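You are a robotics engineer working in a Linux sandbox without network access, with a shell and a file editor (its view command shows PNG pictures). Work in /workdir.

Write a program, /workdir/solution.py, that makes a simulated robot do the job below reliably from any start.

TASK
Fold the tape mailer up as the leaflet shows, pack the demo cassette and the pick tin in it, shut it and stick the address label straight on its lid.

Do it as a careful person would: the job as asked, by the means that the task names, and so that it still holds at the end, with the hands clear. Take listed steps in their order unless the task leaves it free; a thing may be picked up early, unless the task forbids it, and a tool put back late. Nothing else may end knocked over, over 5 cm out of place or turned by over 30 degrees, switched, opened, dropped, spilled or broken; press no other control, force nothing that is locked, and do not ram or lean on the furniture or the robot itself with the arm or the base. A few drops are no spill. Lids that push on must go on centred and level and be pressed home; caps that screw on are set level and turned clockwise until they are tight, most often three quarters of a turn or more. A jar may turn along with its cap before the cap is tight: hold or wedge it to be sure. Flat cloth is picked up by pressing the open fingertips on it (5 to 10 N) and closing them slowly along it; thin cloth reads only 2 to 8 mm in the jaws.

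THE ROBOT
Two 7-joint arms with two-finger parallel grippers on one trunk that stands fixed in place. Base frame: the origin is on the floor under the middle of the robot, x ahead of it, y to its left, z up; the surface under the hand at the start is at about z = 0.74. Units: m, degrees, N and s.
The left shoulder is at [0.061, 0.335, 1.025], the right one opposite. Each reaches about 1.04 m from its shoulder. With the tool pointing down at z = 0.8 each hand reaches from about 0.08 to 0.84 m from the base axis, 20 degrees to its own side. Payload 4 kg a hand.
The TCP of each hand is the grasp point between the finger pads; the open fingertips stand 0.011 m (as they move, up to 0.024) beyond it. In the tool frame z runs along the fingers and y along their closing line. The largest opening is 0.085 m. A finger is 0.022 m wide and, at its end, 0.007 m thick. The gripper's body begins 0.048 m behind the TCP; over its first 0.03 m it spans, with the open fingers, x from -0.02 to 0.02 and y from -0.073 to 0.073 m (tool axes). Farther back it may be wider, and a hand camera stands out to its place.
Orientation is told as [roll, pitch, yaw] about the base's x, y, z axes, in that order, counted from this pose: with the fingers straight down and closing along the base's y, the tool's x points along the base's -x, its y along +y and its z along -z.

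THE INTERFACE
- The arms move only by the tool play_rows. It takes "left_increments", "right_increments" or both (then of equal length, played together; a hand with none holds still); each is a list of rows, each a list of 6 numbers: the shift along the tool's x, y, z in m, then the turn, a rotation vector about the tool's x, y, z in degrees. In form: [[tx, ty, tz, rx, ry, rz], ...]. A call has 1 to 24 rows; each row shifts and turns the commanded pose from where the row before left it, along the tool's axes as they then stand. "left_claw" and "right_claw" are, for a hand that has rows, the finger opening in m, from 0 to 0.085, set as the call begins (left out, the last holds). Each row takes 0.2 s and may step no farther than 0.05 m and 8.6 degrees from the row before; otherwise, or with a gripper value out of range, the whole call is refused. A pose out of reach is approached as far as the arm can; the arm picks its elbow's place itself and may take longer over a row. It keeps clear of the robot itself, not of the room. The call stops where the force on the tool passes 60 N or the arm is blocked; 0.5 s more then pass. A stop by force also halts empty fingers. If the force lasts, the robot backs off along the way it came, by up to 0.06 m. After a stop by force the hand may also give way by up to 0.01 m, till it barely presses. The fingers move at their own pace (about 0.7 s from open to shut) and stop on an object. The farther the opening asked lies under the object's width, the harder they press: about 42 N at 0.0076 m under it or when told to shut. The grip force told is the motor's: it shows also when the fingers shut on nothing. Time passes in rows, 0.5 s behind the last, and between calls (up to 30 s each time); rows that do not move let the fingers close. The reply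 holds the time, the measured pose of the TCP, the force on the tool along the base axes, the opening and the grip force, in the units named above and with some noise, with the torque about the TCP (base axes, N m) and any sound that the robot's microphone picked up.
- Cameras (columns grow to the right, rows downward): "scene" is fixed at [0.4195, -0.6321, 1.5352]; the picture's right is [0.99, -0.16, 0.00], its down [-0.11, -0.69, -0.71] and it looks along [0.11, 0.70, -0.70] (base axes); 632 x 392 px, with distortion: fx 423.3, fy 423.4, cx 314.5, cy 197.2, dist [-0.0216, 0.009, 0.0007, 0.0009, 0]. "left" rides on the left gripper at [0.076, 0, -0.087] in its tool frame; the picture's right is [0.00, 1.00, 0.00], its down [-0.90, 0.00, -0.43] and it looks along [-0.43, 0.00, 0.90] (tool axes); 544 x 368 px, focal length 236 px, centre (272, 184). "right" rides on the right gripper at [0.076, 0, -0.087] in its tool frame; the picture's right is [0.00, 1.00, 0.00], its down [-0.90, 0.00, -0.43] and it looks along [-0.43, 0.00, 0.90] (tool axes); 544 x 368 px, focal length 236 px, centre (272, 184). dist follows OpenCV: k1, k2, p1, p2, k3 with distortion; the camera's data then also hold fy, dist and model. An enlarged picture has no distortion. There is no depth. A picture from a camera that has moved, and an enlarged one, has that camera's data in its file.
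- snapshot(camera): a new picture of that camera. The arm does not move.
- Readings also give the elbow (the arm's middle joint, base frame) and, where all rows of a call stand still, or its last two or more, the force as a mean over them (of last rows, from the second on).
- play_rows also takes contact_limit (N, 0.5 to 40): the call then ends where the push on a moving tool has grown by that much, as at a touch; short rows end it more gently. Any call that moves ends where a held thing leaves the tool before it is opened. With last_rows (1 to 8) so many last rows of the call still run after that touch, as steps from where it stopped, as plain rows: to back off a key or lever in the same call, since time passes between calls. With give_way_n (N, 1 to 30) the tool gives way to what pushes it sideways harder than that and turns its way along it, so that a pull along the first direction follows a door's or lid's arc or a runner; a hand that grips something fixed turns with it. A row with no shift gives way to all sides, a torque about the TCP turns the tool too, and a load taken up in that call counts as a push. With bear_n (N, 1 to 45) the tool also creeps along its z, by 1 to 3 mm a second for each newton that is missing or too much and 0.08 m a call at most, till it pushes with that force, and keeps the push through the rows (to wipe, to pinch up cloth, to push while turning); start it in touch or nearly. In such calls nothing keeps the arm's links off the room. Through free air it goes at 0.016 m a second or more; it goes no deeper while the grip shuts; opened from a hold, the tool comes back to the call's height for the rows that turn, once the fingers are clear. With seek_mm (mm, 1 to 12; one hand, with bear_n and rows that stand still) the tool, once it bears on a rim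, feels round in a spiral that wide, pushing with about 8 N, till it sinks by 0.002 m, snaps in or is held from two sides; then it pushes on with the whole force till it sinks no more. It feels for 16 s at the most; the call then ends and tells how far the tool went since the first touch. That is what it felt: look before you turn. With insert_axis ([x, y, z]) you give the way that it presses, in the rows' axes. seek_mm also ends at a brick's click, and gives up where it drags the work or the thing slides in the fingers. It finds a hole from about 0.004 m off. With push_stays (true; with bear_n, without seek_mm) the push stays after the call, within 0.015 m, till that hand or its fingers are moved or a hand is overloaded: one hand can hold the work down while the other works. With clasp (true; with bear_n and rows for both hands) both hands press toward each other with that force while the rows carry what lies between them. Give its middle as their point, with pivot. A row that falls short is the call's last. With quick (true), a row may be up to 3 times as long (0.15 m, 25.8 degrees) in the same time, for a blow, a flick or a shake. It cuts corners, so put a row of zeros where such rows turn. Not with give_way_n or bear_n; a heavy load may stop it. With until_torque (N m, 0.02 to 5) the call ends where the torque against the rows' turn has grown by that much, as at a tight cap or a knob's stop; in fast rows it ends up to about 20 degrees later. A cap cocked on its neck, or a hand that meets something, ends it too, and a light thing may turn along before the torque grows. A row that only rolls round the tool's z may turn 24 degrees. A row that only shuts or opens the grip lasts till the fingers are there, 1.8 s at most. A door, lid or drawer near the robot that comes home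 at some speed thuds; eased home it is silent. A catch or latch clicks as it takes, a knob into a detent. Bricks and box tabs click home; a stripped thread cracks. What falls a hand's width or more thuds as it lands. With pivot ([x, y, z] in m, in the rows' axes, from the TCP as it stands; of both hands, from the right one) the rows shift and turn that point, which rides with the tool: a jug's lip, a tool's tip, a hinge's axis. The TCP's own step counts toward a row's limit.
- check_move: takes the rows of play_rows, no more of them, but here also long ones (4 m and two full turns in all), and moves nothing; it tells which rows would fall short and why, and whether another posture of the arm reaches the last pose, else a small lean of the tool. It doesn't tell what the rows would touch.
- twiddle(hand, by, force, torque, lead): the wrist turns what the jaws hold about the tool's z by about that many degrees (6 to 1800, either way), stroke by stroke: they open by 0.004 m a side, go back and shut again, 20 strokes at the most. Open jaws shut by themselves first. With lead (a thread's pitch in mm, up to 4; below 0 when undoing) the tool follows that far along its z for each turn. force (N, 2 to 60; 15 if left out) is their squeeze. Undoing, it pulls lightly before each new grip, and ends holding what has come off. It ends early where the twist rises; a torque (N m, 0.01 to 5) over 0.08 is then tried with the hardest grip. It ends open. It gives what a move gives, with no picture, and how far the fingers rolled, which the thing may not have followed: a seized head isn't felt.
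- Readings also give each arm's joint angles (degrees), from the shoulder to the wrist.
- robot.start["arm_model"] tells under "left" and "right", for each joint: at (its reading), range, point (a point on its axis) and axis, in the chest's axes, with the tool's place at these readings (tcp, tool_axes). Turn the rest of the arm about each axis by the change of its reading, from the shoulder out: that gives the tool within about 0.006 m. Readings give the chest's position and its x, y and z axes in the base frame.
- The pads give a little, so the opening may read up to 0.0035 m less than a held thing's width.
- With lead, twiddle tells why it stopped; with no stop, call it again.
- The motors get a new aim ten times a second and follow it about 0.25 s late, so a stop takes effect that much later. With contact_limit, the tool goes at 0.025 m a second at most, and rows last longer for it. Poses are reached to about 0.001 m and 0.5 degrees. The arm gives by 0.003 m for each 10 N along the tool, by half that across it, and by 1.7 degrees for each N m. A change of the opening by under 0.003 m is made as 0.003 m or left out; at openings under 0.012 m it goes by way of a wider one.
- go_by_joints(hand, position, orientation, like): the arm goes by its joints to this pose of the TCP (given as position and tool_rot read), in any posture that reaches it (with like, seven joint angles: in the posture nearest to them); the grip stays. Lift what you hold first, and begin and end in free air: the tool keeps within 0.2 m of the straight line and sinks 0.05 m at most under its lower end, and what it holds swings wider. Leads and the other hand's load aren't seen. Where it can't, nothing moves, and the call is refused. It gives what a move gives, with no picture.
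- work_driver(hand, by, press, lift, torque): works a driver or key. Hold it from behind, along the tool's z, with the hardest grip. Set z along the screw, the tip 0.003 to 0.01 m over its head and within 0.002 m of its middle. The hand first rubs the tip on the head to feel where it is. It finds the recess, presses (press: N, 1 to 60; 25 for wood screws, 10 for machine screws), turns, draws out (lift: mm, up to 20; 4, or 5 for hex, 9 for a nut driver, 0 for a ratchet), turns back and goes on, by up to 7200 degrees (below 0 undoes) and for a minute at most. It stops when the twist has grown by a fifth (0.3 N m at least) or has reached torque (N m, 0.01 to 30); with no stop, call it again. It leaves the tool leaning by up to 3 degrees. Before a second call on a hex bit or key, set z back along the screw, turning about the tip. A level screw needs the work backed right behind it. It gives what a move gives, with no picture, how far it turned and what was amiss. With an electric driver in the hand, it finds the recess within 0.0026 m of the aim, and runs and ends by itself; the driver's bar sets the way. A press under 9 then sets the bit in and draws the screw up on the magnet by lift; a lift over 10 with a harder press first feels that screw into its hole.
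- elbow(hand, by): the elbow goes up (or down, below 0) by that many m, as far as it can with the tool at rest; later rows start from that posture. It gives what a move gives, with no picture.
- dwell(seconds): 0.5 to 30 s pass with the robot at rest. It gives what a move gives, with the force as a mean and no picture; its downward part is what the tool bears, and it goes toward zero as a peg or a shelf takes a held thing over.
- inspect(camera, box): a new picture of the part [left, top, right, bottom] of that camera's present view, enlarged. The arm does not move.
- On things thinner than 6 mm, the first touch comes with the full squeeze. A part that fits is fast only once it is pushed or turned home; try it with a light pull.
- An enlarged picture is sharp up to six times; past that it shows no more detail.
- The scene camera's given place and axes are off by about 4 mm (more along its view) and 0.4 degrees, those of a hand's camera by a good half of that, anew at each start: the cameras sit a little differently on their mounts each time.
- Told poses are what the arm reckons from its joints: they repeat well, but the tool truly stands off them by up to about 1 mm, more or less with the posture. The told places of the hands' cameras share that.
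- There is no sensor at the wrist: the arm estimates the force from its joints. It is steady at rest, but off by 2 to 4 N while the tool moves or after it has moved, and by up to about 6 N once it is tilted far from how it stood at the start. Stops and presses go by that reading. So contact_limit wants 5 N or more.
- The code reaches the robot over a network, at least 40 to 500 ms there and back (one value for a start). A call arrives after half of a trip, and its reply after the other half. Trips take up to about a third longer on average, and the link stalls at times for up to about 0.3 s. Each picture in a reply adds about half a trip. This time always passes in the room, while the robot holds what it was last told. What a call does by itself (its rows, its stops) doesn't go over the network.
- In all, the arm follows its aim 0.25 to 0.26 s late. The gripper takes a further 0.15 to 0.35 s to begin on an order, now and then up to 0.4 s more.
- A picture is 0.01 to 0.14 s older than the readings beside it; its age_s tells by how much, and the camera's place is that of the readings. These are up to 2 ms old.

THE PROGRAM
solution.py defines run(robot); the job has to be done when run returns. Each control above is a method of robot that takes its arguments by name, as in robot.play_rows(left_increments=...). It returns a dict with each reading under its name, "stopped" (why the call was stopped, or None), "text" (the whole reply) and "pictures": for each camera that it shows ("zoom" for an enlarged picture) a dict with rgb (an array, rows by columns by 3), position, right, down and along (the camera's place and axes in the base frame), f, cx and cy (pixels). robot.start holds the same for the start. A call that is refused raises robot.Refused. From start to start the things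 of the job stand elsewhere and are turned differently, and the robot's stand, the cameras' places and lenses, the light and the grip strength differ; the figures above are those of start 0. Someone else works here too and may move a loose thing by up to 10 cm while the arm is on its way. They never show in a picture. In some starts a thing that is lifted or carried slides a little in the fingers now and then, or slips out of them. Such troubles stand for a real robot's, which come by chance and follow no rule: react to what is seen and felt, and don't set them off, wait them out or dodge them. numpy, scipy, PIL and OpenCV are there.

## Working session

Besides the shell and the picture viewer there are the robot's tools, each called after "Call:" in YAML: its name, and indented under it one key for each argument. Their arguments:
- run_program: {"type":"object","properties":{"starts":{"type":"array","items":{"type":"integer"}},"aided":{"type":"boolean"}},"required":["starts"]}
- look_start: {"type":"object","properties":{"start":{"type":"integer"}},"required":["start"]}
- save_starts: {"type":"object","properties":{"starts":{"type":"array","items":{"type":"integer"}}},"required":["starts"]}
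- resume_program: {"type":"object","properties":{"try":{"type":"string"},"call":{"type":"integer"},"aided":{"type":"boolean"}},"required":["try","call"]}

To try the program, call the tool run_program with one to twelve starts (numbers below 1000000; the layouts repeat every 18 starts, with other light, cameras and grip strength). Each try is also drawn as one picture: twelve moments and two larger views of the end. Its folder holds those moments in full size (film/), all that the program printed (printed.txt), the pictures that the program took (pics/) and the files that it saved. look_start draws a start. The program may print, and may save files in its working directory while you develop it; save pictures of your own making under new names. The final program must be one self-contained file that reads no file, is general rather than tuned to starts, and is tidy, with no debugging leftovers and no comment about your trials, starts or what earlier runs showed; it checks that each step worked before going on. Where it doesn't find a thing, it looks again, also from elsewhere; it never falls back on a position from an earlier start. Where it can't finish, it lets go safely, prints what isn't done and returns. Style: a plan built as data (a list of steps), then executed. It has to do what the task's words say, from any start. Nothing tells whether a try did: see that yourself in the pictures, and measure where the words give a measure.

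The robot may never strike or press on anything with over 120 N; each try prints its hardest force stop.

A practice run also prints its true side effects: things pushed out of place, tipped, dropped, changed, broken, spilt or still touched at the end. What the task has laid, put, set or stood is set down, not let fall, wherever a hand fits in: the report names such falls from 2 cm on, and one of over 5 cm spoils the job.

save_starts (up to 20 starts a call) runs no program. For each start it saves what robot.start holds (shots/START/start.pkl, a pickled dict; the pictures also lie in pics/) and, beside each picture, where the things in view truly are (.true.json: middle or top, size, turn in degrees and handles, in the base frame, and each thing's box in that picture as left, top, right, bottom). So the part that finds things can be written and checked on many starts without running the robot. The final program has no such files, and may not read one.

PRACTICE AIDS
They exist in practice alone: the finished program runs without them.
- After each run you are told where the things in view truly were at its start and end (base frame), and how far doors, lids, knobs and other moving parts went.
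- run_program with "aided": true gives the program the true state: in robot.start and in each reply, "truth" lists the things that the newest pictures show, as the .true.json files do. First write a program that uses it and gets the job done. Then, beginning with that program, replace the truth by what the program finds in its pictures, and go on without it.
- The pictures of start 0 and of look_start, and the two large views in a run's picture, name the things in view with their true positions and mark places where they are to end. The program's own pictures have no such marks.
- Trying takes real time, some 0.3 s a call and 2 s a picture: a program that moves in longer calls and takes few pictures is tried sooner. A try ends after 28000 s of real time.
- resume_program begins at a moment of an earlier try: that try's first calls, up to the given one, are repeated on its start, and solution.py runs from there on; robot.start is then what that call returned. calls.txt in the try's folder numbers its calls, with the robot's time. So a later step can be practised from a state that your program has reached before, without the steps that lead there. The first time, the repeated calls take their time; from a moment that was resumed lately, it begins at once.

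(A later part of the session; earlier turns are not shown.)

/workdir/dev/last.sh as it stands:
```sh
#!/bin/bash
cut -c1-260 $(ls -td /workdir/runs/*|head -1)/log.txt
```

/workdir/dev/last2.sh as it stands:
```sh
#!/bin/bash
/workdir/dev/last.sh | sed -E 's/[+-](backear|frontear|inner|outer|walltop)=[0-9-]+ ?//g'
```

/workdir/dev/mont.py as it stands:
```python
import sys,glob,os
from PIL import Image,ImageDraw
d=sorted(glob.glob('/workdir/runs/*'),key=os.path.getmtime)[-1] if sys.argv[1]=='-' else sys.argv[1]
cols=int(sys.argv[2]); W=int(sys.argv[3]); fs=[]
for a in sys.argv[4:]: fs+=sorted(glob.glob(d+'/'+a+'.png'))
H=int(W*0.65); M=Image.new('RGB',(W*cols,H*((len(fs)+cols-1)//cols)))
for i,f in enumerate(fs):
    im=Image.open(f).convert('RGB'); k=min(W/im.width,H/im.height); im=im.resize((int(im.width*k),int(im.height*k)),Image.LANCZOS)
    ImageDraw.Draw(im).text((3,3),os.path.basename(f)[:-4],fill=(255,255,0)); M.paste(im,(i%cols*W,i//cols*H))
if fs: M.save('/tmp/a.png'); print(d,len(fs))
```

```bash
cd /workdir/dev; cat st.py; cat st2.py; cat e14.py
```

```text
SIDE={'left':1,'right':-1}; OTHER={'left':'right','right':'left'}
DOWN=np.diag([1.,-1.,-1.])
def lean(x=0,y=0): return unit([np.tan(np.radians(x)),np.tan(np.radians(y)),1])
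def tool(B,point,up,cam,gap=0.0,finger=None):
    R=B.R@frame(-np.asarray(up,float),cam); p=B.P(*point)-R[:,2]*tipz(gap)
    if finger is not None: p=p-R[:,1]*np.sign(R[:,1]@(B.R@finger))*gap/2
    return p,R
def upright(p,az): return np.array(p,float),Rz(az)@DOWN
def locate(b):
    b.snap('scene'); m=b.truth['tape mailer']; b.B=Box(m['centre'],m['yaw']); b.angles('loc'); return b.B
def look(b,n,c=(0,20,40),r=.16): b.zoom('scene',b.B.P(*c),r,n); b.angles(n)
def e(b,h,t=''): print('  ',t,h,'err',err(b,h),'F',np.round(b.B.R.T@b.last[h+'_force'],1),'gap %.1f'%(b.last[h+'_finger_gap']*1000),'t=%.0f'%b.last['time_s'],b.last['text'][b.last['text'].find('sound'):][:60] if 'sound' in b.last['text'] else '')
def unwind(b,az):
    paths={}
    for h in SIDE:
        a0=-SIDE[h]*180*np.sign(b.last[h+'_joint angles'][6]); p0=b.cmd[h][0]; p1=np.array([.45,SIDE[h]*.33,1.0])
        paths[h]=[upright(p0+(p1-p0)*k/4,a0+(az[h]-a0)*k/4) for k in range(1,5)]
    b.move(**paths,v=.045,w=8.5); b.st('unwound',q=1)
def drag(b,h,path,az0):
    x,y,a0=path[0]; z=.7425+tipz(.085)
    b.go(h,[upright([x,y,.85],az0),upright([x,y,z+.012],az0)],v=.045,claw=.085)
    b.go(h,upright([x,y,z-.007],az0),v=.008); e(b,h,'press')
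    b.go(h,[upright([x,y,z-.007],az0+a-a0) for x,y,a in path[1:]],v=.015,w=6); e(b,h,'dragged')
    x,y,a=path[-1]
    b.go(h,[upright([x,y,z+.01],az0+a-a0)],v=.01)
def arc(hinge,r,t): return np.array([hinge[0]+r*cs(t),hinge[1]+r*sn(t)])
Z=np.array([0,0,1.])
SH={'left':np.array([.061,.335,1.025]),'right':np.array([.061,-.335,1.025])}
def v3(a): return np.array([*a,0.][:3],float)
def tilted(u,t): return unit(v3(u))*sn(t)+Z*cs(t)
def touch(B,point,n,up,cam):
    R=frame(-np.asarray(up,float),cam); n=np.asarray(n,float)
    return tool(B,v3(point)+n*(11*abs(n@R[:,0])+6.5*abs(n@R[:,1])),up,cam)
def holder(B,h,xy,up,cam,depth=13):
    """poses: high, just above, pressed"""
    P=lambda z: touch(B,(*xy,z),Z,up,cam)
    p,R=P(2.5-depth); d=SH[h]-p; d[2]=0
    return P(90),P(10),(p+unit(d)*.00045*depth,R)
class Flap:
    def __init__(s,B,hinge,u,L,cam): s.B,s.H,s.u,s.L,s.cam=B,v3(hinge),v3(u),L,cam
    def jaw(s,a,z,t,g): return tool(s.B,s.H+s.u*a+Z*z,tilted(s.u,t),s.cam,g,s.u)
    def tip(s,a,z,t): return tool(s.B,s.H+s.u*a+Z*z,tilted(s.u,t),s.cam)
    def across(s,b,h): return (s.B.R.T@(b.pose(h)[0]-b.cmd[h][0]))@s.u*1000
def lift(b,h,F,hold,upto=70,g=.04,t=8):
    o=OTHER[h]; L=F.L
    b.move(**{h:[F.jaw(L+7,90,t,g),F.jaw(L+7,9,t,g)],o:list(hold[:2]),h[0]+'c':g,o[0]+'c':0},v=.045); 
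    b.move(**{h:F.jaw(L+7,-.7,t,g),o:hold[2]},v=.006); e(b,o,'hold'); e(b,h,'down')
    b.go(h,F.jaw(L-5,-.7,t,g),v=.003); e(b,h,'in')
    d=F.across(b,h); shift=float(np.clip(d-3.7,-3,3))
    path=[]
    for a in [2,4,7,10,14,18,24,30]+list(range(40,upto+1,10)):
        i=np.interp(a,[0,30,60],[5,4,1.5]); dz=np.interp(a,[30,90],[3,5])
        path.append(F.jaw(shift+L*cs(a)-i-(dz-3)*sn(t),2.3+L*sn(a)-dz,t,g))
    b.go(h,path); e(b,h,'lifted')
def overfold(b,h,F,upto,t=15,g=.04,rest=30):
    L=F.L; r=L-13
    b.go(h,[F.jaw(L+14,L*sn(rest)+6,8,g),F.jaw(L+14,L*sn(rest)+32,8,g)],v=.03)
    b.go(h,[F.tip(L+22,L*sn(rest)+32,t),F.tip(L+22,L*sn(rest)+32,t),F.tip(L+22,L*sn(rest)+25,t),F.tip(L+20,13,t)],claw=0,v=.02)
    def A(a): return touch(F.B,F.H+F.u*r*cs(a)+Z*(1.2+r*sn(a)),F.u*sn(a)-Z*cs(a),tilted(F.u,t),F.cam) if a>=90 else F.tip(r*cs(a)+10,r*sn(a),t)
    angles=[*range(35,upto,12),upto]
    b.go(h,[A(a) for a in angles]); e(b,h,'over')
    return [A(a) for a in angles[::-2] if a>70]+[F.tip(28,r+4,t),F.tip(28,L+20,t)]
def unhold(b,h,hold,path=()):
    path=list(path); n=max(2,len(path))
    b.move(**{h:[hold[1]]+[hold[0]]*(n-1),**({OTHER[h]:path} if path else {})},v=.045)
def away(B,h,y=0): return tool(B,(SIDE[h]*170,y,170),lean(SIDE[h]*20,0),[0,-1,0])
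TIP=np.array([(x,y,z) for x,y,z in[(8,6.5,0),(11,6.5,-4),(11,13,-6.5)]])
def contact(B,point,n,up,cam,gap=0.0,finger=None):
    """fingertip (closed pair, or the one on the 'finger' side) touching the plane through point with normal n"""
    R=frame(-np.asarray(up,float),cam); n=unit(n); m=-n@R
    if finger is None: off=max(TIP@[abs(m[0]),abs(m[1]),m[2]])
    else:
        out=np.sign(R[:,1]@finger)*m[1]
        off=max(TIP@[abs(m[0]),max(out,0),m[2]])
    return tool(B,v3(point)+n*(off+1.25),up,cam,gap,None if finger is None else np.asarray(finger,float))
def on(hinge,u,r,a):
    """point and outer normal of a flap lifted by a"""
    u=v3(u); return v3(hinge)+u*r*cs(a)+Z*r*sn(a),u*sn(a)-Z*cs(a)
FRONT=[0,-1,0]
def back_path(B,h):
    s=SIDE[h]; u=np.array([0,1.,0]); cam=[s,0,0]; g=.04
    return [contact(B,*on((0,49,1.2),u,r,a),tilted(u,t),cam,g,u) for r,a,t in[(190,100,8),(175,110,10),(150,120,14),(120,130,16),(100,138,16),(100,144,16)]]
def ear_pose(B,s,q,a,wall,r=31,z=24,tilt=42,fw=0):
    """q=-1 front ear, +1 back ear"""
    up_w=np.array([0,q*cs(wall),sn(wall)]); inn=np.array([0,-q*sn(wall),cs(wall)]); x=np.array([s,0,0.])
    p=np.array([s*80,q*49,1.2])+up_w*z+(x*cs(a)+inn*sn(a))*r
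    return contact(B,p,x*sn(a)-inn*cs(a),lean(s*tilt,fw),FRONT)
def roll_paths(B,s,g=.045):
    u=np.array([s,0,0.]); f=-u
    C=lambda H,r,a,t:contact(B,*on((s*H[0],0,H[1]),u,r,a),tilted(u,t),FRONT,g,f)
    P=[C((83.5,1.2),103,a,45) for a in(30,45,60,75,90)]+[C((82,56.7),r,a,45) for r,a in[(44,110),(40,130),(36,150),(32,170)]]
    O=lambda z,t,g:tool(B,(s*85,0,z),lean(s*t,-10*(45-t)/45),FRONT,g,u)
    return P,[O(25,45,g),O(21,35,g),O(19,24,g)],O(21,10,.026),O(22,0,.009)
def ang(b,t=''): b.snap('left'); b.snap('right'); b.angles(t)
def back_wall(b):
    h,o='right','left'; B=b.B; u=np.array([0,1.,0]); cam=[-1,0,0]
    F=Flap(B,(0,49),(0,1),198.6,cam); hold=holder(B,o,(168,0),lean(35,0),FRONT)
    hb=holder(B,o,(15,15),lean(35,-10),FRONT)
    b.move(left=tool(B,(100,0,150),lean(35,0),FRONT),right=F.jaw(205,120,8,.04),v=.045,lc=0,rc=.04)
    lift(b,h,F,hb,upto=70); need(b,'back wall',50)
    b.go(h,[F.jaw(130,150,8,.04),F.jaw(185,135,8,.04),F.jaw(190,160,8,.04)]); 
    b.go(o,[hb[1],tool(B,(30,0,40),lean(35,0),FRONT),tool(B,(168,0,40),lean(35,0),FRONT),hold[1]],v=.045);b.go(o,hold[2],v=.006)
    b.go(h,[F.tip(205,160,12)]*4+[F.tip(212,90,18),F.tip(212,40,22)],claw=0)
    A=lambda r,a:contact(B,*on((0,49,1.2),u,r,a),tilted(u,12),cam) if a>=100 else F.tip(r*cs(a)+7,r*sn(a),np.interp(a,[40,90],[22,12]))
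    P=[A(183,a) for a in [13,20,*range(30,120,10)]]+[A(170,120),A(150,126),A(125,132),A(100,136),A(85,139)]
    b.go(h,P); e(b,h,'back')
    b.go(h,[A(60,140),A(46,142)]); press_wall(b,h,lambda a:A(46,a),(0,49,1.2),u,first=150); look(b,'b2',(0,0,60),.2)
    b.go(h,[A(46,150),A(50,135),A(90,132),P[-3],P[-4],P[-5],A(183,100),A(183,80),A(186,68),F.tip(95,190,12),F.tip(100,230,12)]); unhold(b,o,hold,[tool(B,(-100,140,230),lean(-10,0),[-1,-.5,0]),tool(B,(-170,130,230),lean(-20,0),[-1,-1,0])]); look(b,'c',(0,0,60),.2)
def side(b,h,lk=True):
    s=SIDE[h]; B=b.B; u=np.array([s,0,0.]); g=.045; y=-4
    LK=lambda n:look(b,n+str(s),(s*70,0,50),.12) if lk else None
    y=-24; g1=.03; t=10; L=114.5; F=Flap(B,(s*83.5,y),(s,0),L,FRONT)
    b.go(h,[F.jaw(L+7,80,t,g1),F.jaw(L+7,9,t,g1)],claw=g1,v=.045)
    b.go(h,F.jaw(L+7,-.7,t,g1),v=.006); b.go(h,F.jaw(L-6,-.5,t,g1),v=.004); e(b,h,'in')
    shift=float(np.clip(F.across(b,h)-4.2,-3,3))
    J=lambda q,i,dz=1:F.jaw(shift+57+57.5*cs(q)-i,57.5*sn(q)-dz,t,g1)
    b.go(h,[J(q,6) for q in(4,8,14,22,30,38,45)]+[J(52,6,2),J(60,5,5),J(70,3,10),J(80,1,21)]); LK('f')
    G=lambda r,p:tool(B,(s*(83.5+60*cs(r)+35*cs(p)),y,1.2+60*sn(r)+35*sn(p)),tilted(u,90-p),FRONT)
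    b.go(h,[G(1,80)]*3,claw=0); e(b,h,'pinch')
    b.go(h,[G(r,80+r*.3) for r in range(10,81,10)]); e(b,h,'raised'); LK('g')
    P,Q,c,d=roll_paths(B,s)
    up=lambda P,d,dz=0:(P[0]-P[1][:,2]*d+Z*dz,P[1])
    U=lambda x,z,t:tool(B,(s*x,-2,z),tilted(u,t),FRONT,g,-u)
    b.go(h,[G(70,98),G(58,90),G(48,80),up(G(45,75),.04),U(170,115,15),U(168,68,22)],claw=g); LK('h')
    b.go(h,[U(83.5+95*cs(a)+10,95*sn(a),np.interp(a,[45,90],[22,42])) for a in(54,66,78,90,100)]); LK('i')
    b.go(h,P[6:]); e(b,h,'over'); LK('j')
    b.go(h,Q); e(b,h,'down'); LK('k')
    b.go(h,[c,c],claw=.026); e(b,h,'26'); LK('l')
def nudge(b,h):
    s=SIDE[h]; B=b.B
    T=lambda x,y,z,fw=0:tool(B,(s*x,y,z),lean(s*42,fw),FRONT)
    b.go(h,[T(120,-20,90),T(110,-95,80),T(62,-95,42),T(62,-58,42),T(62,-95,44),T(110,-95,80)],claw=0); look(b,'nf',(s*70,0,50),.12)
    b.go(h,[T(150,0,100,-10),T(150,115,90,-10),T(95,115,85,-10),T(95,57,92,-5),T(95,95,95,-10),T(150,95,95,-10),T(170,0,100)]); look(b,'nb',(s*70,0,50),.12)
def carry(b,h,p1):
    s=SIDE[h]; B=locate(b); w=b.truth['tape mailer front wall']['now']
    G=lambda B,z,y=-49: tool(B,(24,y,z),Z,[s,0,0],.0)
    y=-49-35*cs(w)
    b.go(h,[G(B,110,y-25),G(B,70,y-25),G(B,66,y-3),G(B,26,y+2)],claw=.035,v=.04); b.go(h,[G(B,26)]*3,claw=0); e(b,h,'pinch')
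    m=b.truth['tape mailer']; p0=np.array([*m['centre'][:2],m['yaw']])
    b.go(h,[G(Box(q[:2],q[2]),26.5) for q in np.linspace(p0,p1,5)[1:]],w=8,v=.02)
    B=Box(p1[:2],p1[2]); b.go(h,[G(B,26,-52)]*3,claw=.03); b.go(h,[G(B,66,-54),G(B,70,-75),G(B,100,-75)]); return locate(b)

def up(P,d,dz=0): return P[0]-P[1][:,2]*d+Z*dz,P[1]
def ears(b,h):
    s=SIDE[h]; B=b.B
    for q in(-1,1):
        fw=-10 if q>0 else 0
        E=lambda a,w,**k:ear_pose(B,s,q,a,w,fw=fw,**k)
        a0=E(-48,84,r=34)
        b.go(h,[up(a0,.09,.02),up(a0,.05),a0],claw=0,v=.04)
        P=[E(a,w,z=z) for a,w,z in zip((-22,0,20,40,60,80,100,120,135,146),(86,88,90,90,90,88,86,84,82,81),(26,26,26,26,26,25,22,18,14,11))]
        b.go(h,P); b.read(b.r.dwell(seconds=4)); e(b,h,'ear'); look(b,'e%d%d'%(s,q),(s*70,0,30),.1)
        b.go(h,[P[7],P[5],E(60,84),up(E(60,84),.06),up(E(60,84),.09,.02)])

def need(b,part,lo,hi=999):
    b.snap('scene'); t=b.fresh.get('tape mailer '+part); b.angles('need')
    if t and not lo<=t['now']<=hi: raise Exception(part)

def bear(b,h,hold,n=25):
    b.go(h,[hold[0],(hold[1][0]-Z*.004,hold[1][1])],v=.04,claw=0)
    R=b.cmd[h][1]
    r=b.read(b.r.play_rows(**{h+'_increments':[[0]*6]*8},bear_n=n,insert_axis=[float(a) for a in R.T@-Z],push_stays=True)); b.sync(h); e(b,h,'bear'); print([l[:150] for l in r['text'].split('\n') if not l.startswith(('time','left','right','chest'))])
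def press_wall(b,h,A,hinge,u,target=147,first=156):
    a=first; B=b.B
    for i in range(4):
        b.go(h,A(a),v=.01); b.read(b.r.dwell(seconds=1))
        p=b.pose(h)[0]; q=np.arange(120,175,.25); n=[B.R@on(hinge,u,1,x)[1] for x in q]
        now=q[np.argmin([abs((A(x)[0]-p)@m) for x,m in zip(q,n)])]; print('press',a,now,b.last[h+'_force'])
        if i<3: a=min(a+1.3*(target-now),172)
def ears(b,h):
    s=SIDE[h]; B=b.B
    for q in(-1,1):
        E=lambda a,w,r=31,z=13:ear_pose(B,s,q,a,w,r=r,z=z,fw=-8*(q>0),tilt=48 if q>0 else 42)
        a0=E(-30,86,36)
        b.go(h,[up(a0,.06,.05),up(a0,.05),a0],claw=0,v=.04)
        P=[E(a,w,r) for a,w,r in zip((-10,10,30,50,70,90,110,130,143),(87,90,90,90,89,88,86,84,82),(36,35,33,31,31,31,31,31,31))]
        b.go(h,P); b.read(b.r.dwell(seconds=3)); e(b,h,'ear'); look(b,'e%d%d'%(s,q),(s*70,0,30),.1)
        b.go(h,[P[6],P[5],E(60,84),up(E(60,84),.05),up(E(60,84),.06,.05)])
def back_wall(b,h='right',first=True):
    o=OTHER[h]; s=SIDE[h]; B=b.B; cam=[s,0,0]; g=.04; t=8; L=143.6
    F=Flap(B,(0,104),(0,1),L,cam); hold=holder(B,o,(-15*s,-22),lean(-35*s,-10),FRONT)
    b.move(**{o:[tool(B,(-100*s,-22,150),lean(-35*s,-10),FRONT),hold[0]],h:[F.jaw(L+7,120,t,g),F.jaw(L+7,9,t,g)],o[0]+'c':0,h[0]+'c':g},v=.045)
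    bear(b,o,hold); B=locate(b); F=Flap(B,(0,104),(0,1),L,cam)
    b.go(h,F.jaw(L+7,-.7,t,g),v=.006); b.go(h,F.jaw(L-4.5,-.7,t,g),v=.004); e(b,h,'in')
    shift=float(np.clip(F.across(b,h)-3,-3,3))
    J=lambda q,i,dz=1:F.jaw(shift+L*cs(q)-i,L*sn(q)-dz,t,g)
    b.go(h,[J(q,4.5+min(q,20)/10) for q in(2,4,7,10,14,20,28,36,45)]+[J(52,6,3),J(60,6,6),J(70,4,12),J(80,2,22)]); look(b,'f',(0,80,70),.15)
    G=lambda a,z=0,dy=0:tool(B,(0,49+55*cs(a)+dy,84+55*sn(a)+z),Z,cam)
    b.go(h,[G(0,36,-3)]*4,claw=.014); b.go(h,G(0),v=.02); e(b,h,'deep'); b.claw(h,0); e(b,h,'pinch'); look(b,'g',(0,80,70),.15)
    B=locate(b)
    b.go(h,[G(a,-np.interp(a,[0,60],[0,4]),-np.interp(a,[0,70],[0,14])) for a in range(10,91,10)]); e(b,h,'90'); look(b,'h',(0,50,70),.15)
    b.go(h,[G(a,-4,-14) for a in(100,110,120,130)]+[G(138,-5,-12),G(146,-8,-9)]); e(b,h,'146'); b.read(b.r.dwell(seconds=4)); e(b,h,'146'); look(b,'i',(0,20,70),.15)
    b.go(h,[G(a,-4,-6) for a in(138,125,110,100)]+[G(90,-4,-2)]); b.claw(h,.05); b.go(h,G(90,80,8)); look(b,'j',(0,50,70),.15); e(b,o)
    return hold

def bear(b,h,hold,n=25):
    b.go(h,[hold[0],hold[1]],v=.04,claw=0); b.go(h,hold[2],v=.008); e(b,h,'bear'); b.keep={h:hold[2]}
def flip(b,h,F,g=.03,t=9,i=5):
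    L=F.L
    b.go(h,[F.jaw(L+7,60,t,g),F.jaw(L+7,9,t,g)],claw=g,v=.045)
    b.go(h,F.jaw(L+7,-.7,t,g),v=.006); b.go(h,F.jaw(L-i,-.5,t,g),v=.004); e(b,h,'in')
    shift=float(np.clip(F.across(b,h)-i+1.8,-3,3))
    J=lambda q,i,dz=1:F.jaw(shift+L*cs(q)-i,L*sn(q)-dz,t,g)
    b.go(h,[J(q,i) for q in(4,8,14,22,30,38,45)]+[J(52,i,2),J(60,i-1,5),J(70,3,10),J(80,1,21)])
def back_wall(b,h='right'):
    o=OTHER[h]; s=SIDE[h]; B=b.B; cam=[s,0,0]; u=np.array([0,1.,0]); x=15*s
    hold=holder(B,o,(-40*s,140),lean(-35*s,-10),FRONT); F=Flap(B,(x,199),(0,1),48.6,cam)
    b.move(**{o:[tool(B,(-100*s,20,150),lean(-35*s,-10),FRONT),hold[0]],h:[F.jaw(-60,150,9,.03),F.jaw(55,100,9,.03)],o[0]+'c':0,h[0]+'c':.03},v=.045)
    bear(b,o,hold); B=locate(b); flip(b,h,Flap(B,(x,199),(0,1),48.6,cam)); look(b,'f',(0,150,30),.12)
    G=lambda a,p,r=150:tool(B,(x,49+r*cs(a)+25*cs(p),1.2+r*sn(a)+25*sn(p)),tilted(u,90-p),cam)
    b.go(h,G(0,80)); b.claw(h,0); e(b,h,'pinch')
    h2=holder(B,o,(-115*s,-24),lean(-45*s,0),FRONT)
    b.go(o,[hold[1],up(hold[1],0,.03),up(h2[1],0,.03)],v=.045); b.go(o,h2[1]); b.go(o,h2[2],v=.008); b.keep={o:h2[2]}; e(b,o,'hold'); B=locate(b)
    b.go(h,[G(a,80+max(0,a-60)*.5,150.5) for a in(4,8,14,22,30,40,50,60,70,80,90,100,110,120)]); e(b,h,'120'); look(b,'g',(0,30,70),.17)
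    b.go(h,[G(a,80+max(0,a-60)*.5) for a in(105,90,75,65)]); b.go(h,[G(65,82)]*2+[up(G(65,82),.05)],claw=.04)
    F=Flap(B,(0,49),(0,1),198.6,cam); A=lambda r,a:contact(B,*on((0,49,1.2),u,r,a),tilted(u,12),cam) if a>=100 else F.tip(r*cs(a)+12,r*sn(a),np.interp(a,[50,90],[18,12]))
    b.go(h,[F.tip(140,205,15),F.tip(140,205,15),F.tip(135,150,18),F.tip(125,108,18)],claw=0); look(b,'h',(0,50,70),.17); B=b.B
    P=[A(138,a) for a in(55,66,78,90,100,110,118)]+[A(120,124),A(95,128),A(70,130),A(46,132),A(46,142),A(46,152)]
    b.go(h,P); e(b,h,'back'); b.read(b.r.dwell(seconds=4)); look(b,'i',(0,20,70),.15)
    b.go(h,P[-2:3:-1]+[A(138,90),F.tip(45,140,12),F.tip(55,230,12)]); look(b,'j',(0,50,70),.15); e(b,o)
    return h2
def flip(b,h,F,g=.03,t=10,i=7):
    L=F.L
    b.go(h,[F.jaw(L+7,60,t,g),F.jaw(L+7,9,t,g)],claw=g,v=.045)
    b.go(h,F.jaw(L+7,-.5,t,g),v=.006); b.go(h,F.jaw(L-5,-.5,t,g),v=.004); e(b,h,'in')
    shift=float(np.clip(F.across(b,h)-3.4,-3,3))
    J=lambda q,i,dz=1:F.jaw(shift+L*cs(q)-i,L*sn(q)-dz,t,g)
    b.go(h,[J(q,i) for q in(2,6,10,15,22)]+[J(30,i-1),J(38,i-1),J(45,5),J(52,5,2),J(60,4,5),J(70,3,10),J(80,1,21)])
def back_wall(b,h='right'):
    o=OTHER[h]; s=SIDE[h]; B=b.B; cam=[s,0,0]; u=np.array([0,1.,0]); x=0
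    x=12*s; hold=holder(B,o,(-24*s,168),lean(-40*s,-12),FRONT); F=Flap(B,(x,199),(0,1),48.6,cam)
    b.move(**{o:[tool(B,(-100*s,20,150),lean(-35*s,-10),FRONT),hold[0]],h:[F.jaw(-60,150,9,.03),F.jaw(55,100,9,.03)],o[0]+'c':0,h[0]+'c':.03},v=.045)
    bear(b,o,hold); B=locate(b); flip(b,h,Flap(B,(x,199),(0,1),48.6,cam)); look(b,'f',(0,150,30),.12)
    G=lambda a,p,r=150:tool(B,(x,49+r*cs(a)+25*cs(p),1.2+r*sn(a)+25*sn(p)),tilted(u,90-p),cam)
    b.go(h,G(0,80)); b.claw(h,0); e(b,h,'pinch')
    if b.last[h+'_finger_gap']<.001: raise Exception('no tuck')
    h2=holder(B,o,(-115*s,-24),lean(-45*s,0),FRONT)
    b.go(o,[hold[1],up(hold[1],0,.03),up(h2[1],0,.03)],v=.045); b.go(o,h2[1]); b.go(o,h2[2],v=.008); b.keep={o:h2[2]}; e(b,o,'hold'); B=locate(b)
    b.go(h,[G(a,80+max(0,a-60)*.3,150.5) for a in(4,8,14,22,30,40,50,60,70,80,90)]); e(b,h,'90'); look(b,'g',(0,30,70),.17)
    b.go(h,[G(a,80+max(0,a-60)*.3) for a in(75,60)]); b.go(h,[G(60,82)]*2+[up(G(60,82),.05)],claw=.04)
    F=Flap(B,(0,49),(0,1),198.6,cam); A=lambda r,a:contact(B,*on((0,49,1.2),u,r,a),tilted(u,12),cam) if a>=100 else F.tip(r*cs(a)+12,r*sn(a),np.interp(a,[50,90],[18,12]))
    b.go(h,[F.tip(170,205,15),F.tip(170,205,15),F.tip(160,150,18),F.tip(135,98,18)],claw=0); look(b,'h',(0,50,70),.17); B=b.B
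    P=[A(138,a) for a in(50,64,78,90,100,110,118)]+[A(120,124),A(95,128),A(70,130),A(46,132),A(46,142),A(46,152)]
    b.go(h,P); e(b,h,'back'); b.read(b.r.dwell(seconds=4)); look(b,'i',(0,20,70),.15)
    b.go(h,P[-2:3:-1]+[A(138,90),F.tip(45,140,12),F.tip(55,230,12)]); look(b,'j',(0,50,70),.15); e(b,o)
    return h2
def flip(b,h,F,g=.03,t=10,i=7,L=None):
    L=L or F.L; H=F.L-L
    b.go(h,[F.jaw(H+L+7,60,t,g),F.jaw(H+L+7,9,t,g)],claw=g,v=.045)
    b.go(h,F.jaw(H+L+7,-.5,t,g),v=.006); b.go(h,F.jaw(H+L-5,-.5,t,g),v=.004); e(b,h,'in')
    H+=float(np.clip(F.across(b,h)-3.4,-3,3))
    J=lambda q,i:F.jaw(H+(L-i)*cs(q),(L-i)*sn(q)+np.interp(q,[0,20],[-.5,1.5]),t,g)
    b.go(h,[J(q,i) for q in(2,6,10,15,21)]+[J(28,i-1),J(35,i-2),J(43,i-3)]); e(b,h,'43'); ang(b,'43')
    K=lambda q,d:F.jaw(H+L*cs(q)-d*sn(t),1.2+L*sn(q)-d*cs(t),t,g)
    b.go(h,[F.jaw(H+L*cs(43)+6,L*sn(43)+3,t,g),F.jaw(H+L+8,L*sn(43),t,g),F.jaw(H+L+8,4,t,g)]); ang(b,'rest')
    b.go(h,[K(q,d) for q,d in((16,10),(26,9),(36,8),(46,8),(55,8),(64,10),(72,15),(82,24))]); e(b,h,'82')
def back_over(b,h='right'):
    o=OTHER[h]; s=SIDE[h]; B=locate(b); cam=[s,0,0]; u=np.array([0,1.,0])
    F=Flap(B,(0,49),(0,1),198.6,cam); A=lambda r,a:contact(B,*on((0,49,1.2),u,r,a),tilted(u,12),cam) if a>=100 else F.tip(r*cs(a)+12,r*sn(a),np.interp(a,[50,90],[18,12]))
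    b.go(h,[F.tip(150,205,12),F.tip(195,150,14),F.tip(185,70,18),F.tip(155,50,20)],claw=0,v=.04)
    P=[A(138,a) for a in(28,40,52,64,78,90,100,110,118)]+[A(120,124),A(95,128),A(70,130),A(46,132),A(46,142),A(46,152)]
    b.go(h,P); e(b,h,'back'); b.read(b.r.dwell(seconds=4)); look(b,'i',(0,20,70),.15)
    b.go(h,P[-2:5:-1]+[A(138,90),F.tip(45,140,12),F.tip(55,230,12)]); look(b,'j',(0,50,70),.15); e(b,o)
def click(b,h,hold,lk=True):
    o=OTHER[h]; s=SIDE[h]; B=b.B
    LK=lambda n:look(b,n+str(s),(s*70,0,40),.1) if lk else None
    T=lambda x,y,z,t:tool(B,(s*x,y,z),lean(s*3,-t),FRONT)
    R=lambda x,z:touch(B,(s*x,13,z),Z,lean(-s*48,-13),FRONT)
    b.go(h,[T(73,-4,28,12),T(73,-19,37,31)],claw=.028); b.go(h,[T(75,-19,37,31)]*2,claw=.019); e(b,h,'14'); LK('m')
    b.go(o,[hold[1],R(-10,50),R(40,76),R(87.5,74),R(87.5,66)],v=.04); b.keep={}
    b.go(o,R(87.5,51),v=.004); e(b,o,'press'); LK('n')
    b.go(h,[T(78,-19,37,31)]*2,claw=.013); e(b,h,'13'); LK('n2'); b.go(h,[T(80,-19,37,31)]*3,claw=.005); e(b,h,'squeezed'); LK('o')
    b.go(o,R(87.5,44),v=.004); e(b,o,'press'); LK('p')
    b.claw(h,.02); e(b,h,'opened'); LK('q')
    b.go(o,[R(87.5,72),R(20,80)]); LK('r')
def click(b,h,hold,lk=True):
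    o=OTHER[h]; s=SIDE[h]; B=b.B
    LK=lambda n:look(b,n+str(s),(s*70,0,40),.1) if lk else None
    T=lambda x,y,z,t:tool(B,(s*x,y,z),lean(0,-t),FRONT)
    R=lambda x,z:touch(B,(s*x,13,z),Z,lean(-s*48,-13),FRONT)
    b.go(h,[T(72,-4,28,12),T(71,-19,37,31)],claw=.028); b.go(h,[T(74,-19,37,31)]*2,claw=.019); e(b,h,'19')
    b.go(o,[hold[1],R(-10,50),R(40,76),R(86.5,74),R(86.5,66)],v=.04); b.keep={}
    b.go(o,R(86.5,51),v=.004); e(b,o,'press')
    b.go(h,[T(78.5,-19,37,31)]*3,claw=.005); e(b,h,'squeezed'); LK('n')
    b.go(o,R(86,43),v=.004); e(b,o,'press')
    for i in range(3):
        b.go(h,[T(77,-19,37,31)]*3,claw=.014); e(b,h,'14'); LK('o%d'%i)
        b.go(h,[T(79,-19,37,31)]*3,claw=.005); e(b,h,'squeezed'); e(b,o); LK('p%d'%i)
        if b.truth['tape mailer right wall top']['now']>85: break
    b.go(h,[T(78,-19,37,31)]*3,claw=.025); e(b,h,'opened'); LK('q')
    b.go(o,[R(86,72),R(20,80)]); LK('r')
def click(b,h,hold,lk=True):
    o=OTHER[h]; s=SIDE[h]; B=b.B; b.heard=False
    LK=lambda n:look(b,n+str(s),(s*70,0,40),.1) if lk else None
    T=lambda x,y,z,t:tool(B,(s*x,y,z),lean(0,-t),FRONT)
    def R(x,z):
        p,Q=touch(B,(s*x,13,z),Z,lean(-s*48,-13),FRONT); d=SH[o]-p; d[2]=0
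        return p+unit(d)*.00035*max(0,59-z),Q
    b.go(h,[T(72,-4,28,12),T(71,-19,37,31)],claw=.028); b.go(h,[T(74,-19,37,31)]*2,claw=.019); e(b,h,'19')
    b.go(o,[hold[1],R(-10,50),R(40,76),R(86.5,74),R(86.5,66)],v=.04); b.keep={}
    for i,x in enumerate((86.5,84.5,83,85.5)):
        b.go(o,[R(x,65),R(x,55),R(x,44)],v=.005); e(b,o,'press'); LK('n%d'%i)
        if b.heard: break
        b.go(h,[T(78.5,-19,37,31)]*3,claw=.005); e(b,h,'squeezed'); LK('o%d'%i)
        if b.heard: break
        b.go(h,[T(77,-19,37,31)]*3,claw=.014); e(b,h,'14'); LK('p%d'%i)
        if b.heard: break
        b.go(h,[T(78.5,-19,37,31)]*3,claw=.005); e(b,h,'squeezed'); LK('q%d'%i)
        if b.heard: break
        b.go(o,R(x,65),v=.01); b.go(h,[T(77,-19,37,31)]*3,claw=.013)
    b.go(o,[R(86,72),R(20,70),up(R(20,70),.06)]); b.go(h,[T(79,-19,37,31)]*2+[up(T(79,-19,37,31),.07)],claw=.025); LK('r')
    if not b.heard: raise Exception('no click')
def click(b,h,leave,lk=True,free=None):
    o=OTHER[h]; s=SIDE[h]; B=b.B; b.heard=False
    LK=lambda n:look(b,n+str(s),(s*70,0,40),.1) if lk else None
    T=lambda x,y,z,t:tool(B,(s*x,y,z),lean(0,-t),FRONT)
    def R(x,z,fw=13):
        p,Q=touch(B,(s*x,13,z),Z,lean(-s*48,-fw),FRONT); d=SH[o]-p; d[2]=0
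        return p+unit(d)*.00035*max(0,59-z),Q
    b.go(h,[T(72,-4,28,12),T(71,-19,37,31)],claw=.028); b.go(h,[T(76,-19,37,31)]*3,claw=.015); e(b,h,'19')
    if free: b.go(o,[free[0]]*3+[free[1]],claw=.03)
    b.go(o,leave+[R(40,76,17),R(85.5,72,13),R(85.5,66)],v=.04,claw=0); b.keep={}
    for i,x in enumerate((85.5,84,82.5,86.5)):
        b.go(o,[R(x,65),R(x,55),R(x,44)],v=.005); e(b,o,'press'); LK('n%d'%i)
        if b.heard: break
        b.go(h,[T(78.5,-19,37,31)]*3,claw=.005); e(b,h,'squeezed'); LK('o%d'%i)
        if b.heard: break
        b.go(h,[T(77,-19,37,31)]*3,claw=.014); e(b,h,'14'); LK('p%d'%i)
        if b.heard: break
        b.go(h,[T(78.5,-19,37,31)]*3,claw=.005); e(b,h,'squeezed'); LK('q%d'%i)
        if b.heard: break
        b.go(h,[T(78,-19,37,31)]*3,claw=.022); e(b,h,'22'); LK('qq%d'%i)
        if b.heard: break
        b.go(h,[T(77,-19,37,31)]*3,claw=.013); b.go(o,R(x,65),v=.01)
    b.go(o,[R(x,68),R(60,70,17),R(0,80,24),R(-80,100,24)]); LK('r')
    if not b.heard: raise Exception('no click')
def clamp(b,h,press=6):
    s=SIDE[h]; B=b.B
    T=lambda y,z,t:tool(B,(s*80.4,y,z),lean(0,-t),FRONT)
    b.go(h,[T(-19,37,31)]*2+[T(-8,31,14)],claw=.024); b.go(h,[T(-8,31,14)]*3,claw=0); e(b,h,'clamp')
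    P=T(-8,31-press,14); b.go(h,P,v=.005); b.keep={h:P}; e(b,h,'held')
    return [T(-8,31,14),up(T(-8,31,14),.05)]
def clamp(b,h,to=None,press=6):
    s=SIDE[h]; B=b.B
    T=lambda y,z,t,B=B:tool(B,(s*80.4,y,z),lean(0,-t),FRONT)
    b.go(h,[T(-19,37,31)]*2+[T(-8,31,14)],claw=.024); b.go(h,[T(-8,31,14)]*3,claw=0); e(b,h,'clamp')
    if to is not None: B=b.B=Box(to[:2],to[2]); b.go(h,T(-8,31.5,14,B),v=.02)
    P=T(-8,31-press,14,B); b.go(h,P,v=.005); b.keep={h:P}; e(b,h,'held')
    return [T(-8,31,14,B),up(T(-8,31,14,B),.05)]
def run(robot):
    b=Bot(robot); B=locate(b); h='left'; o='right'; s=SIDE[h]
    side=B.R.T@[0,-s,0]
    F=Flap(B,(s*0+24,-49),(0,-1),55.5,[-s,0,0])
    d=unit(np.array([0,1,0])+1.5*side); hold=holder(B,o,(20,32),tilted(d,35),[0,1,0] if 0 else np.cross(Z,d)*s)
    lift(b,h,F,hold); look(b,'a',(0,-40,20),.12)
    back=overfold(b,h,F,145); look(b,'b',(0,-40,20),.12)
    b.go(h,back); look(b,'c',(0,-40,20),.12)
    B=locate(b)
    def G(B,z): return tool(B,(24,-49-5,z),Z,[-s,0,0],.0)
    def G2(B,z): return tool(B,(24,-49,z),Z,[-s,0,0],.0)
    b.go(h,[G(B,75),G(B,75),G(B,75),G(B,24)],claw=.045,v=.02)
    b.go(h,[G2(B,24)]*3,claw=0); e(b,h,'pinch')
    b.go(o,[hold[1],hold[0],upright([.45,-.3,.95],0)],v=.045)
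    m=b.truth['tape mailer']; p0=np.array([*m['centre'][:2],m['yaw']]); p1=np.array([.53,.04,90])
    b.go(h,[G2(Box(q[:2],q[2]),24.5) for q in np.linspace(p0,p1,9)[1:]],w=8,v=.02); e(b,h,'carried'); b.st(q=1)
    b.go(h,[G2(Box(p1[:2],90),24)]*3,claw=.04); b.go(h,G2(Box(p1[:2],90),100)); B=locate(b); look(b,'d',r=.25)
```

```bash
cd /workdir/dev; ./last2.sh | grep -v cage; python3 mont.py - 3 530 t0h t1h t2h ah bh ch eh fh gh z
```

```text
loc back=90 front=90 -lidwing=87 +lidwing=86 tuckflap=18 [0.449, 0.06, 0.741] 90.0
   edge left err [-1.4 -2.  10.6] F [ 1.2 -4.  21.8] gap 34.0 t=416 
loc back=90 front=90 -lidwing=87 +lidwing=86 tuckflap=18 [0.449, 0.06, 0.741] 90.0
   90 right err [-0.6  0.4  1.6] F [-2.5 -1.4  2.8] gap 0.0 t=422 
t0 back=89 front=90 -lidwing=87 +lidwing=86 tuckflap=92 [0.449, 0.06, 0.741] 90.0
t1 back=88 front=90 -lidwing=87 lid=-4 +lidwing=86 tuckflap=116 [0.448, 0.06, 0.741] 90.0
t2 back=89 front=90 -lidwing=87 +lidwing=86 tuckflap=66 [0.448, 0.061, 0.741] 90.0
a back=91 front=90 -lidwing=87 lid=4 +lidwing=86 tuckflap=112 [0.448, 0.061, 0.741] 90.0
b back=91 front=90 -lidwing=87 lid=24 +lidwing=86 tuckflap=114 [0.448, 0.061, 0.741] 90.0
c back=91 front=90 -lidwing=87 lid=40 +lidwing=88 tuckflap=114 [0.448, 0.061, 0.741] 90.0
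   67 right err [-0.1  1.6  2.6] F [-0.9 -0.2  5.7] gap 59.6 t=444 
e back=91 front=90 -lidwing=88 lid=60 +lidwing=88 tuckflap=110 [0.448, 0.061, 0.741] 90.0
TEXT stopped in row 3 (right hand): the held thing left the tool; the commanded pose is now the measured one
   92 right err [ 0.3 -0.   0.5] F [-0.9  0.3  1.9] gap 58.0 t=449 
f back=91 front=89 -lidwing=89 lid=91 +lidwing=88 tuckflap=88 [0.448, 0.06, 0.741] 90.0
g back=91 front=89 -lidwing=89 lid=91 +lidwing=88 tuckflap=88 [0.448, 0.06, 0.741] 90.0
z back=91 front=89 -lidwing=89 lid=91 +lidwing=89 tuckflap=88 [0.448, 0.06, 0.741] 90.0
/workdir/runs/065_start9 10
```

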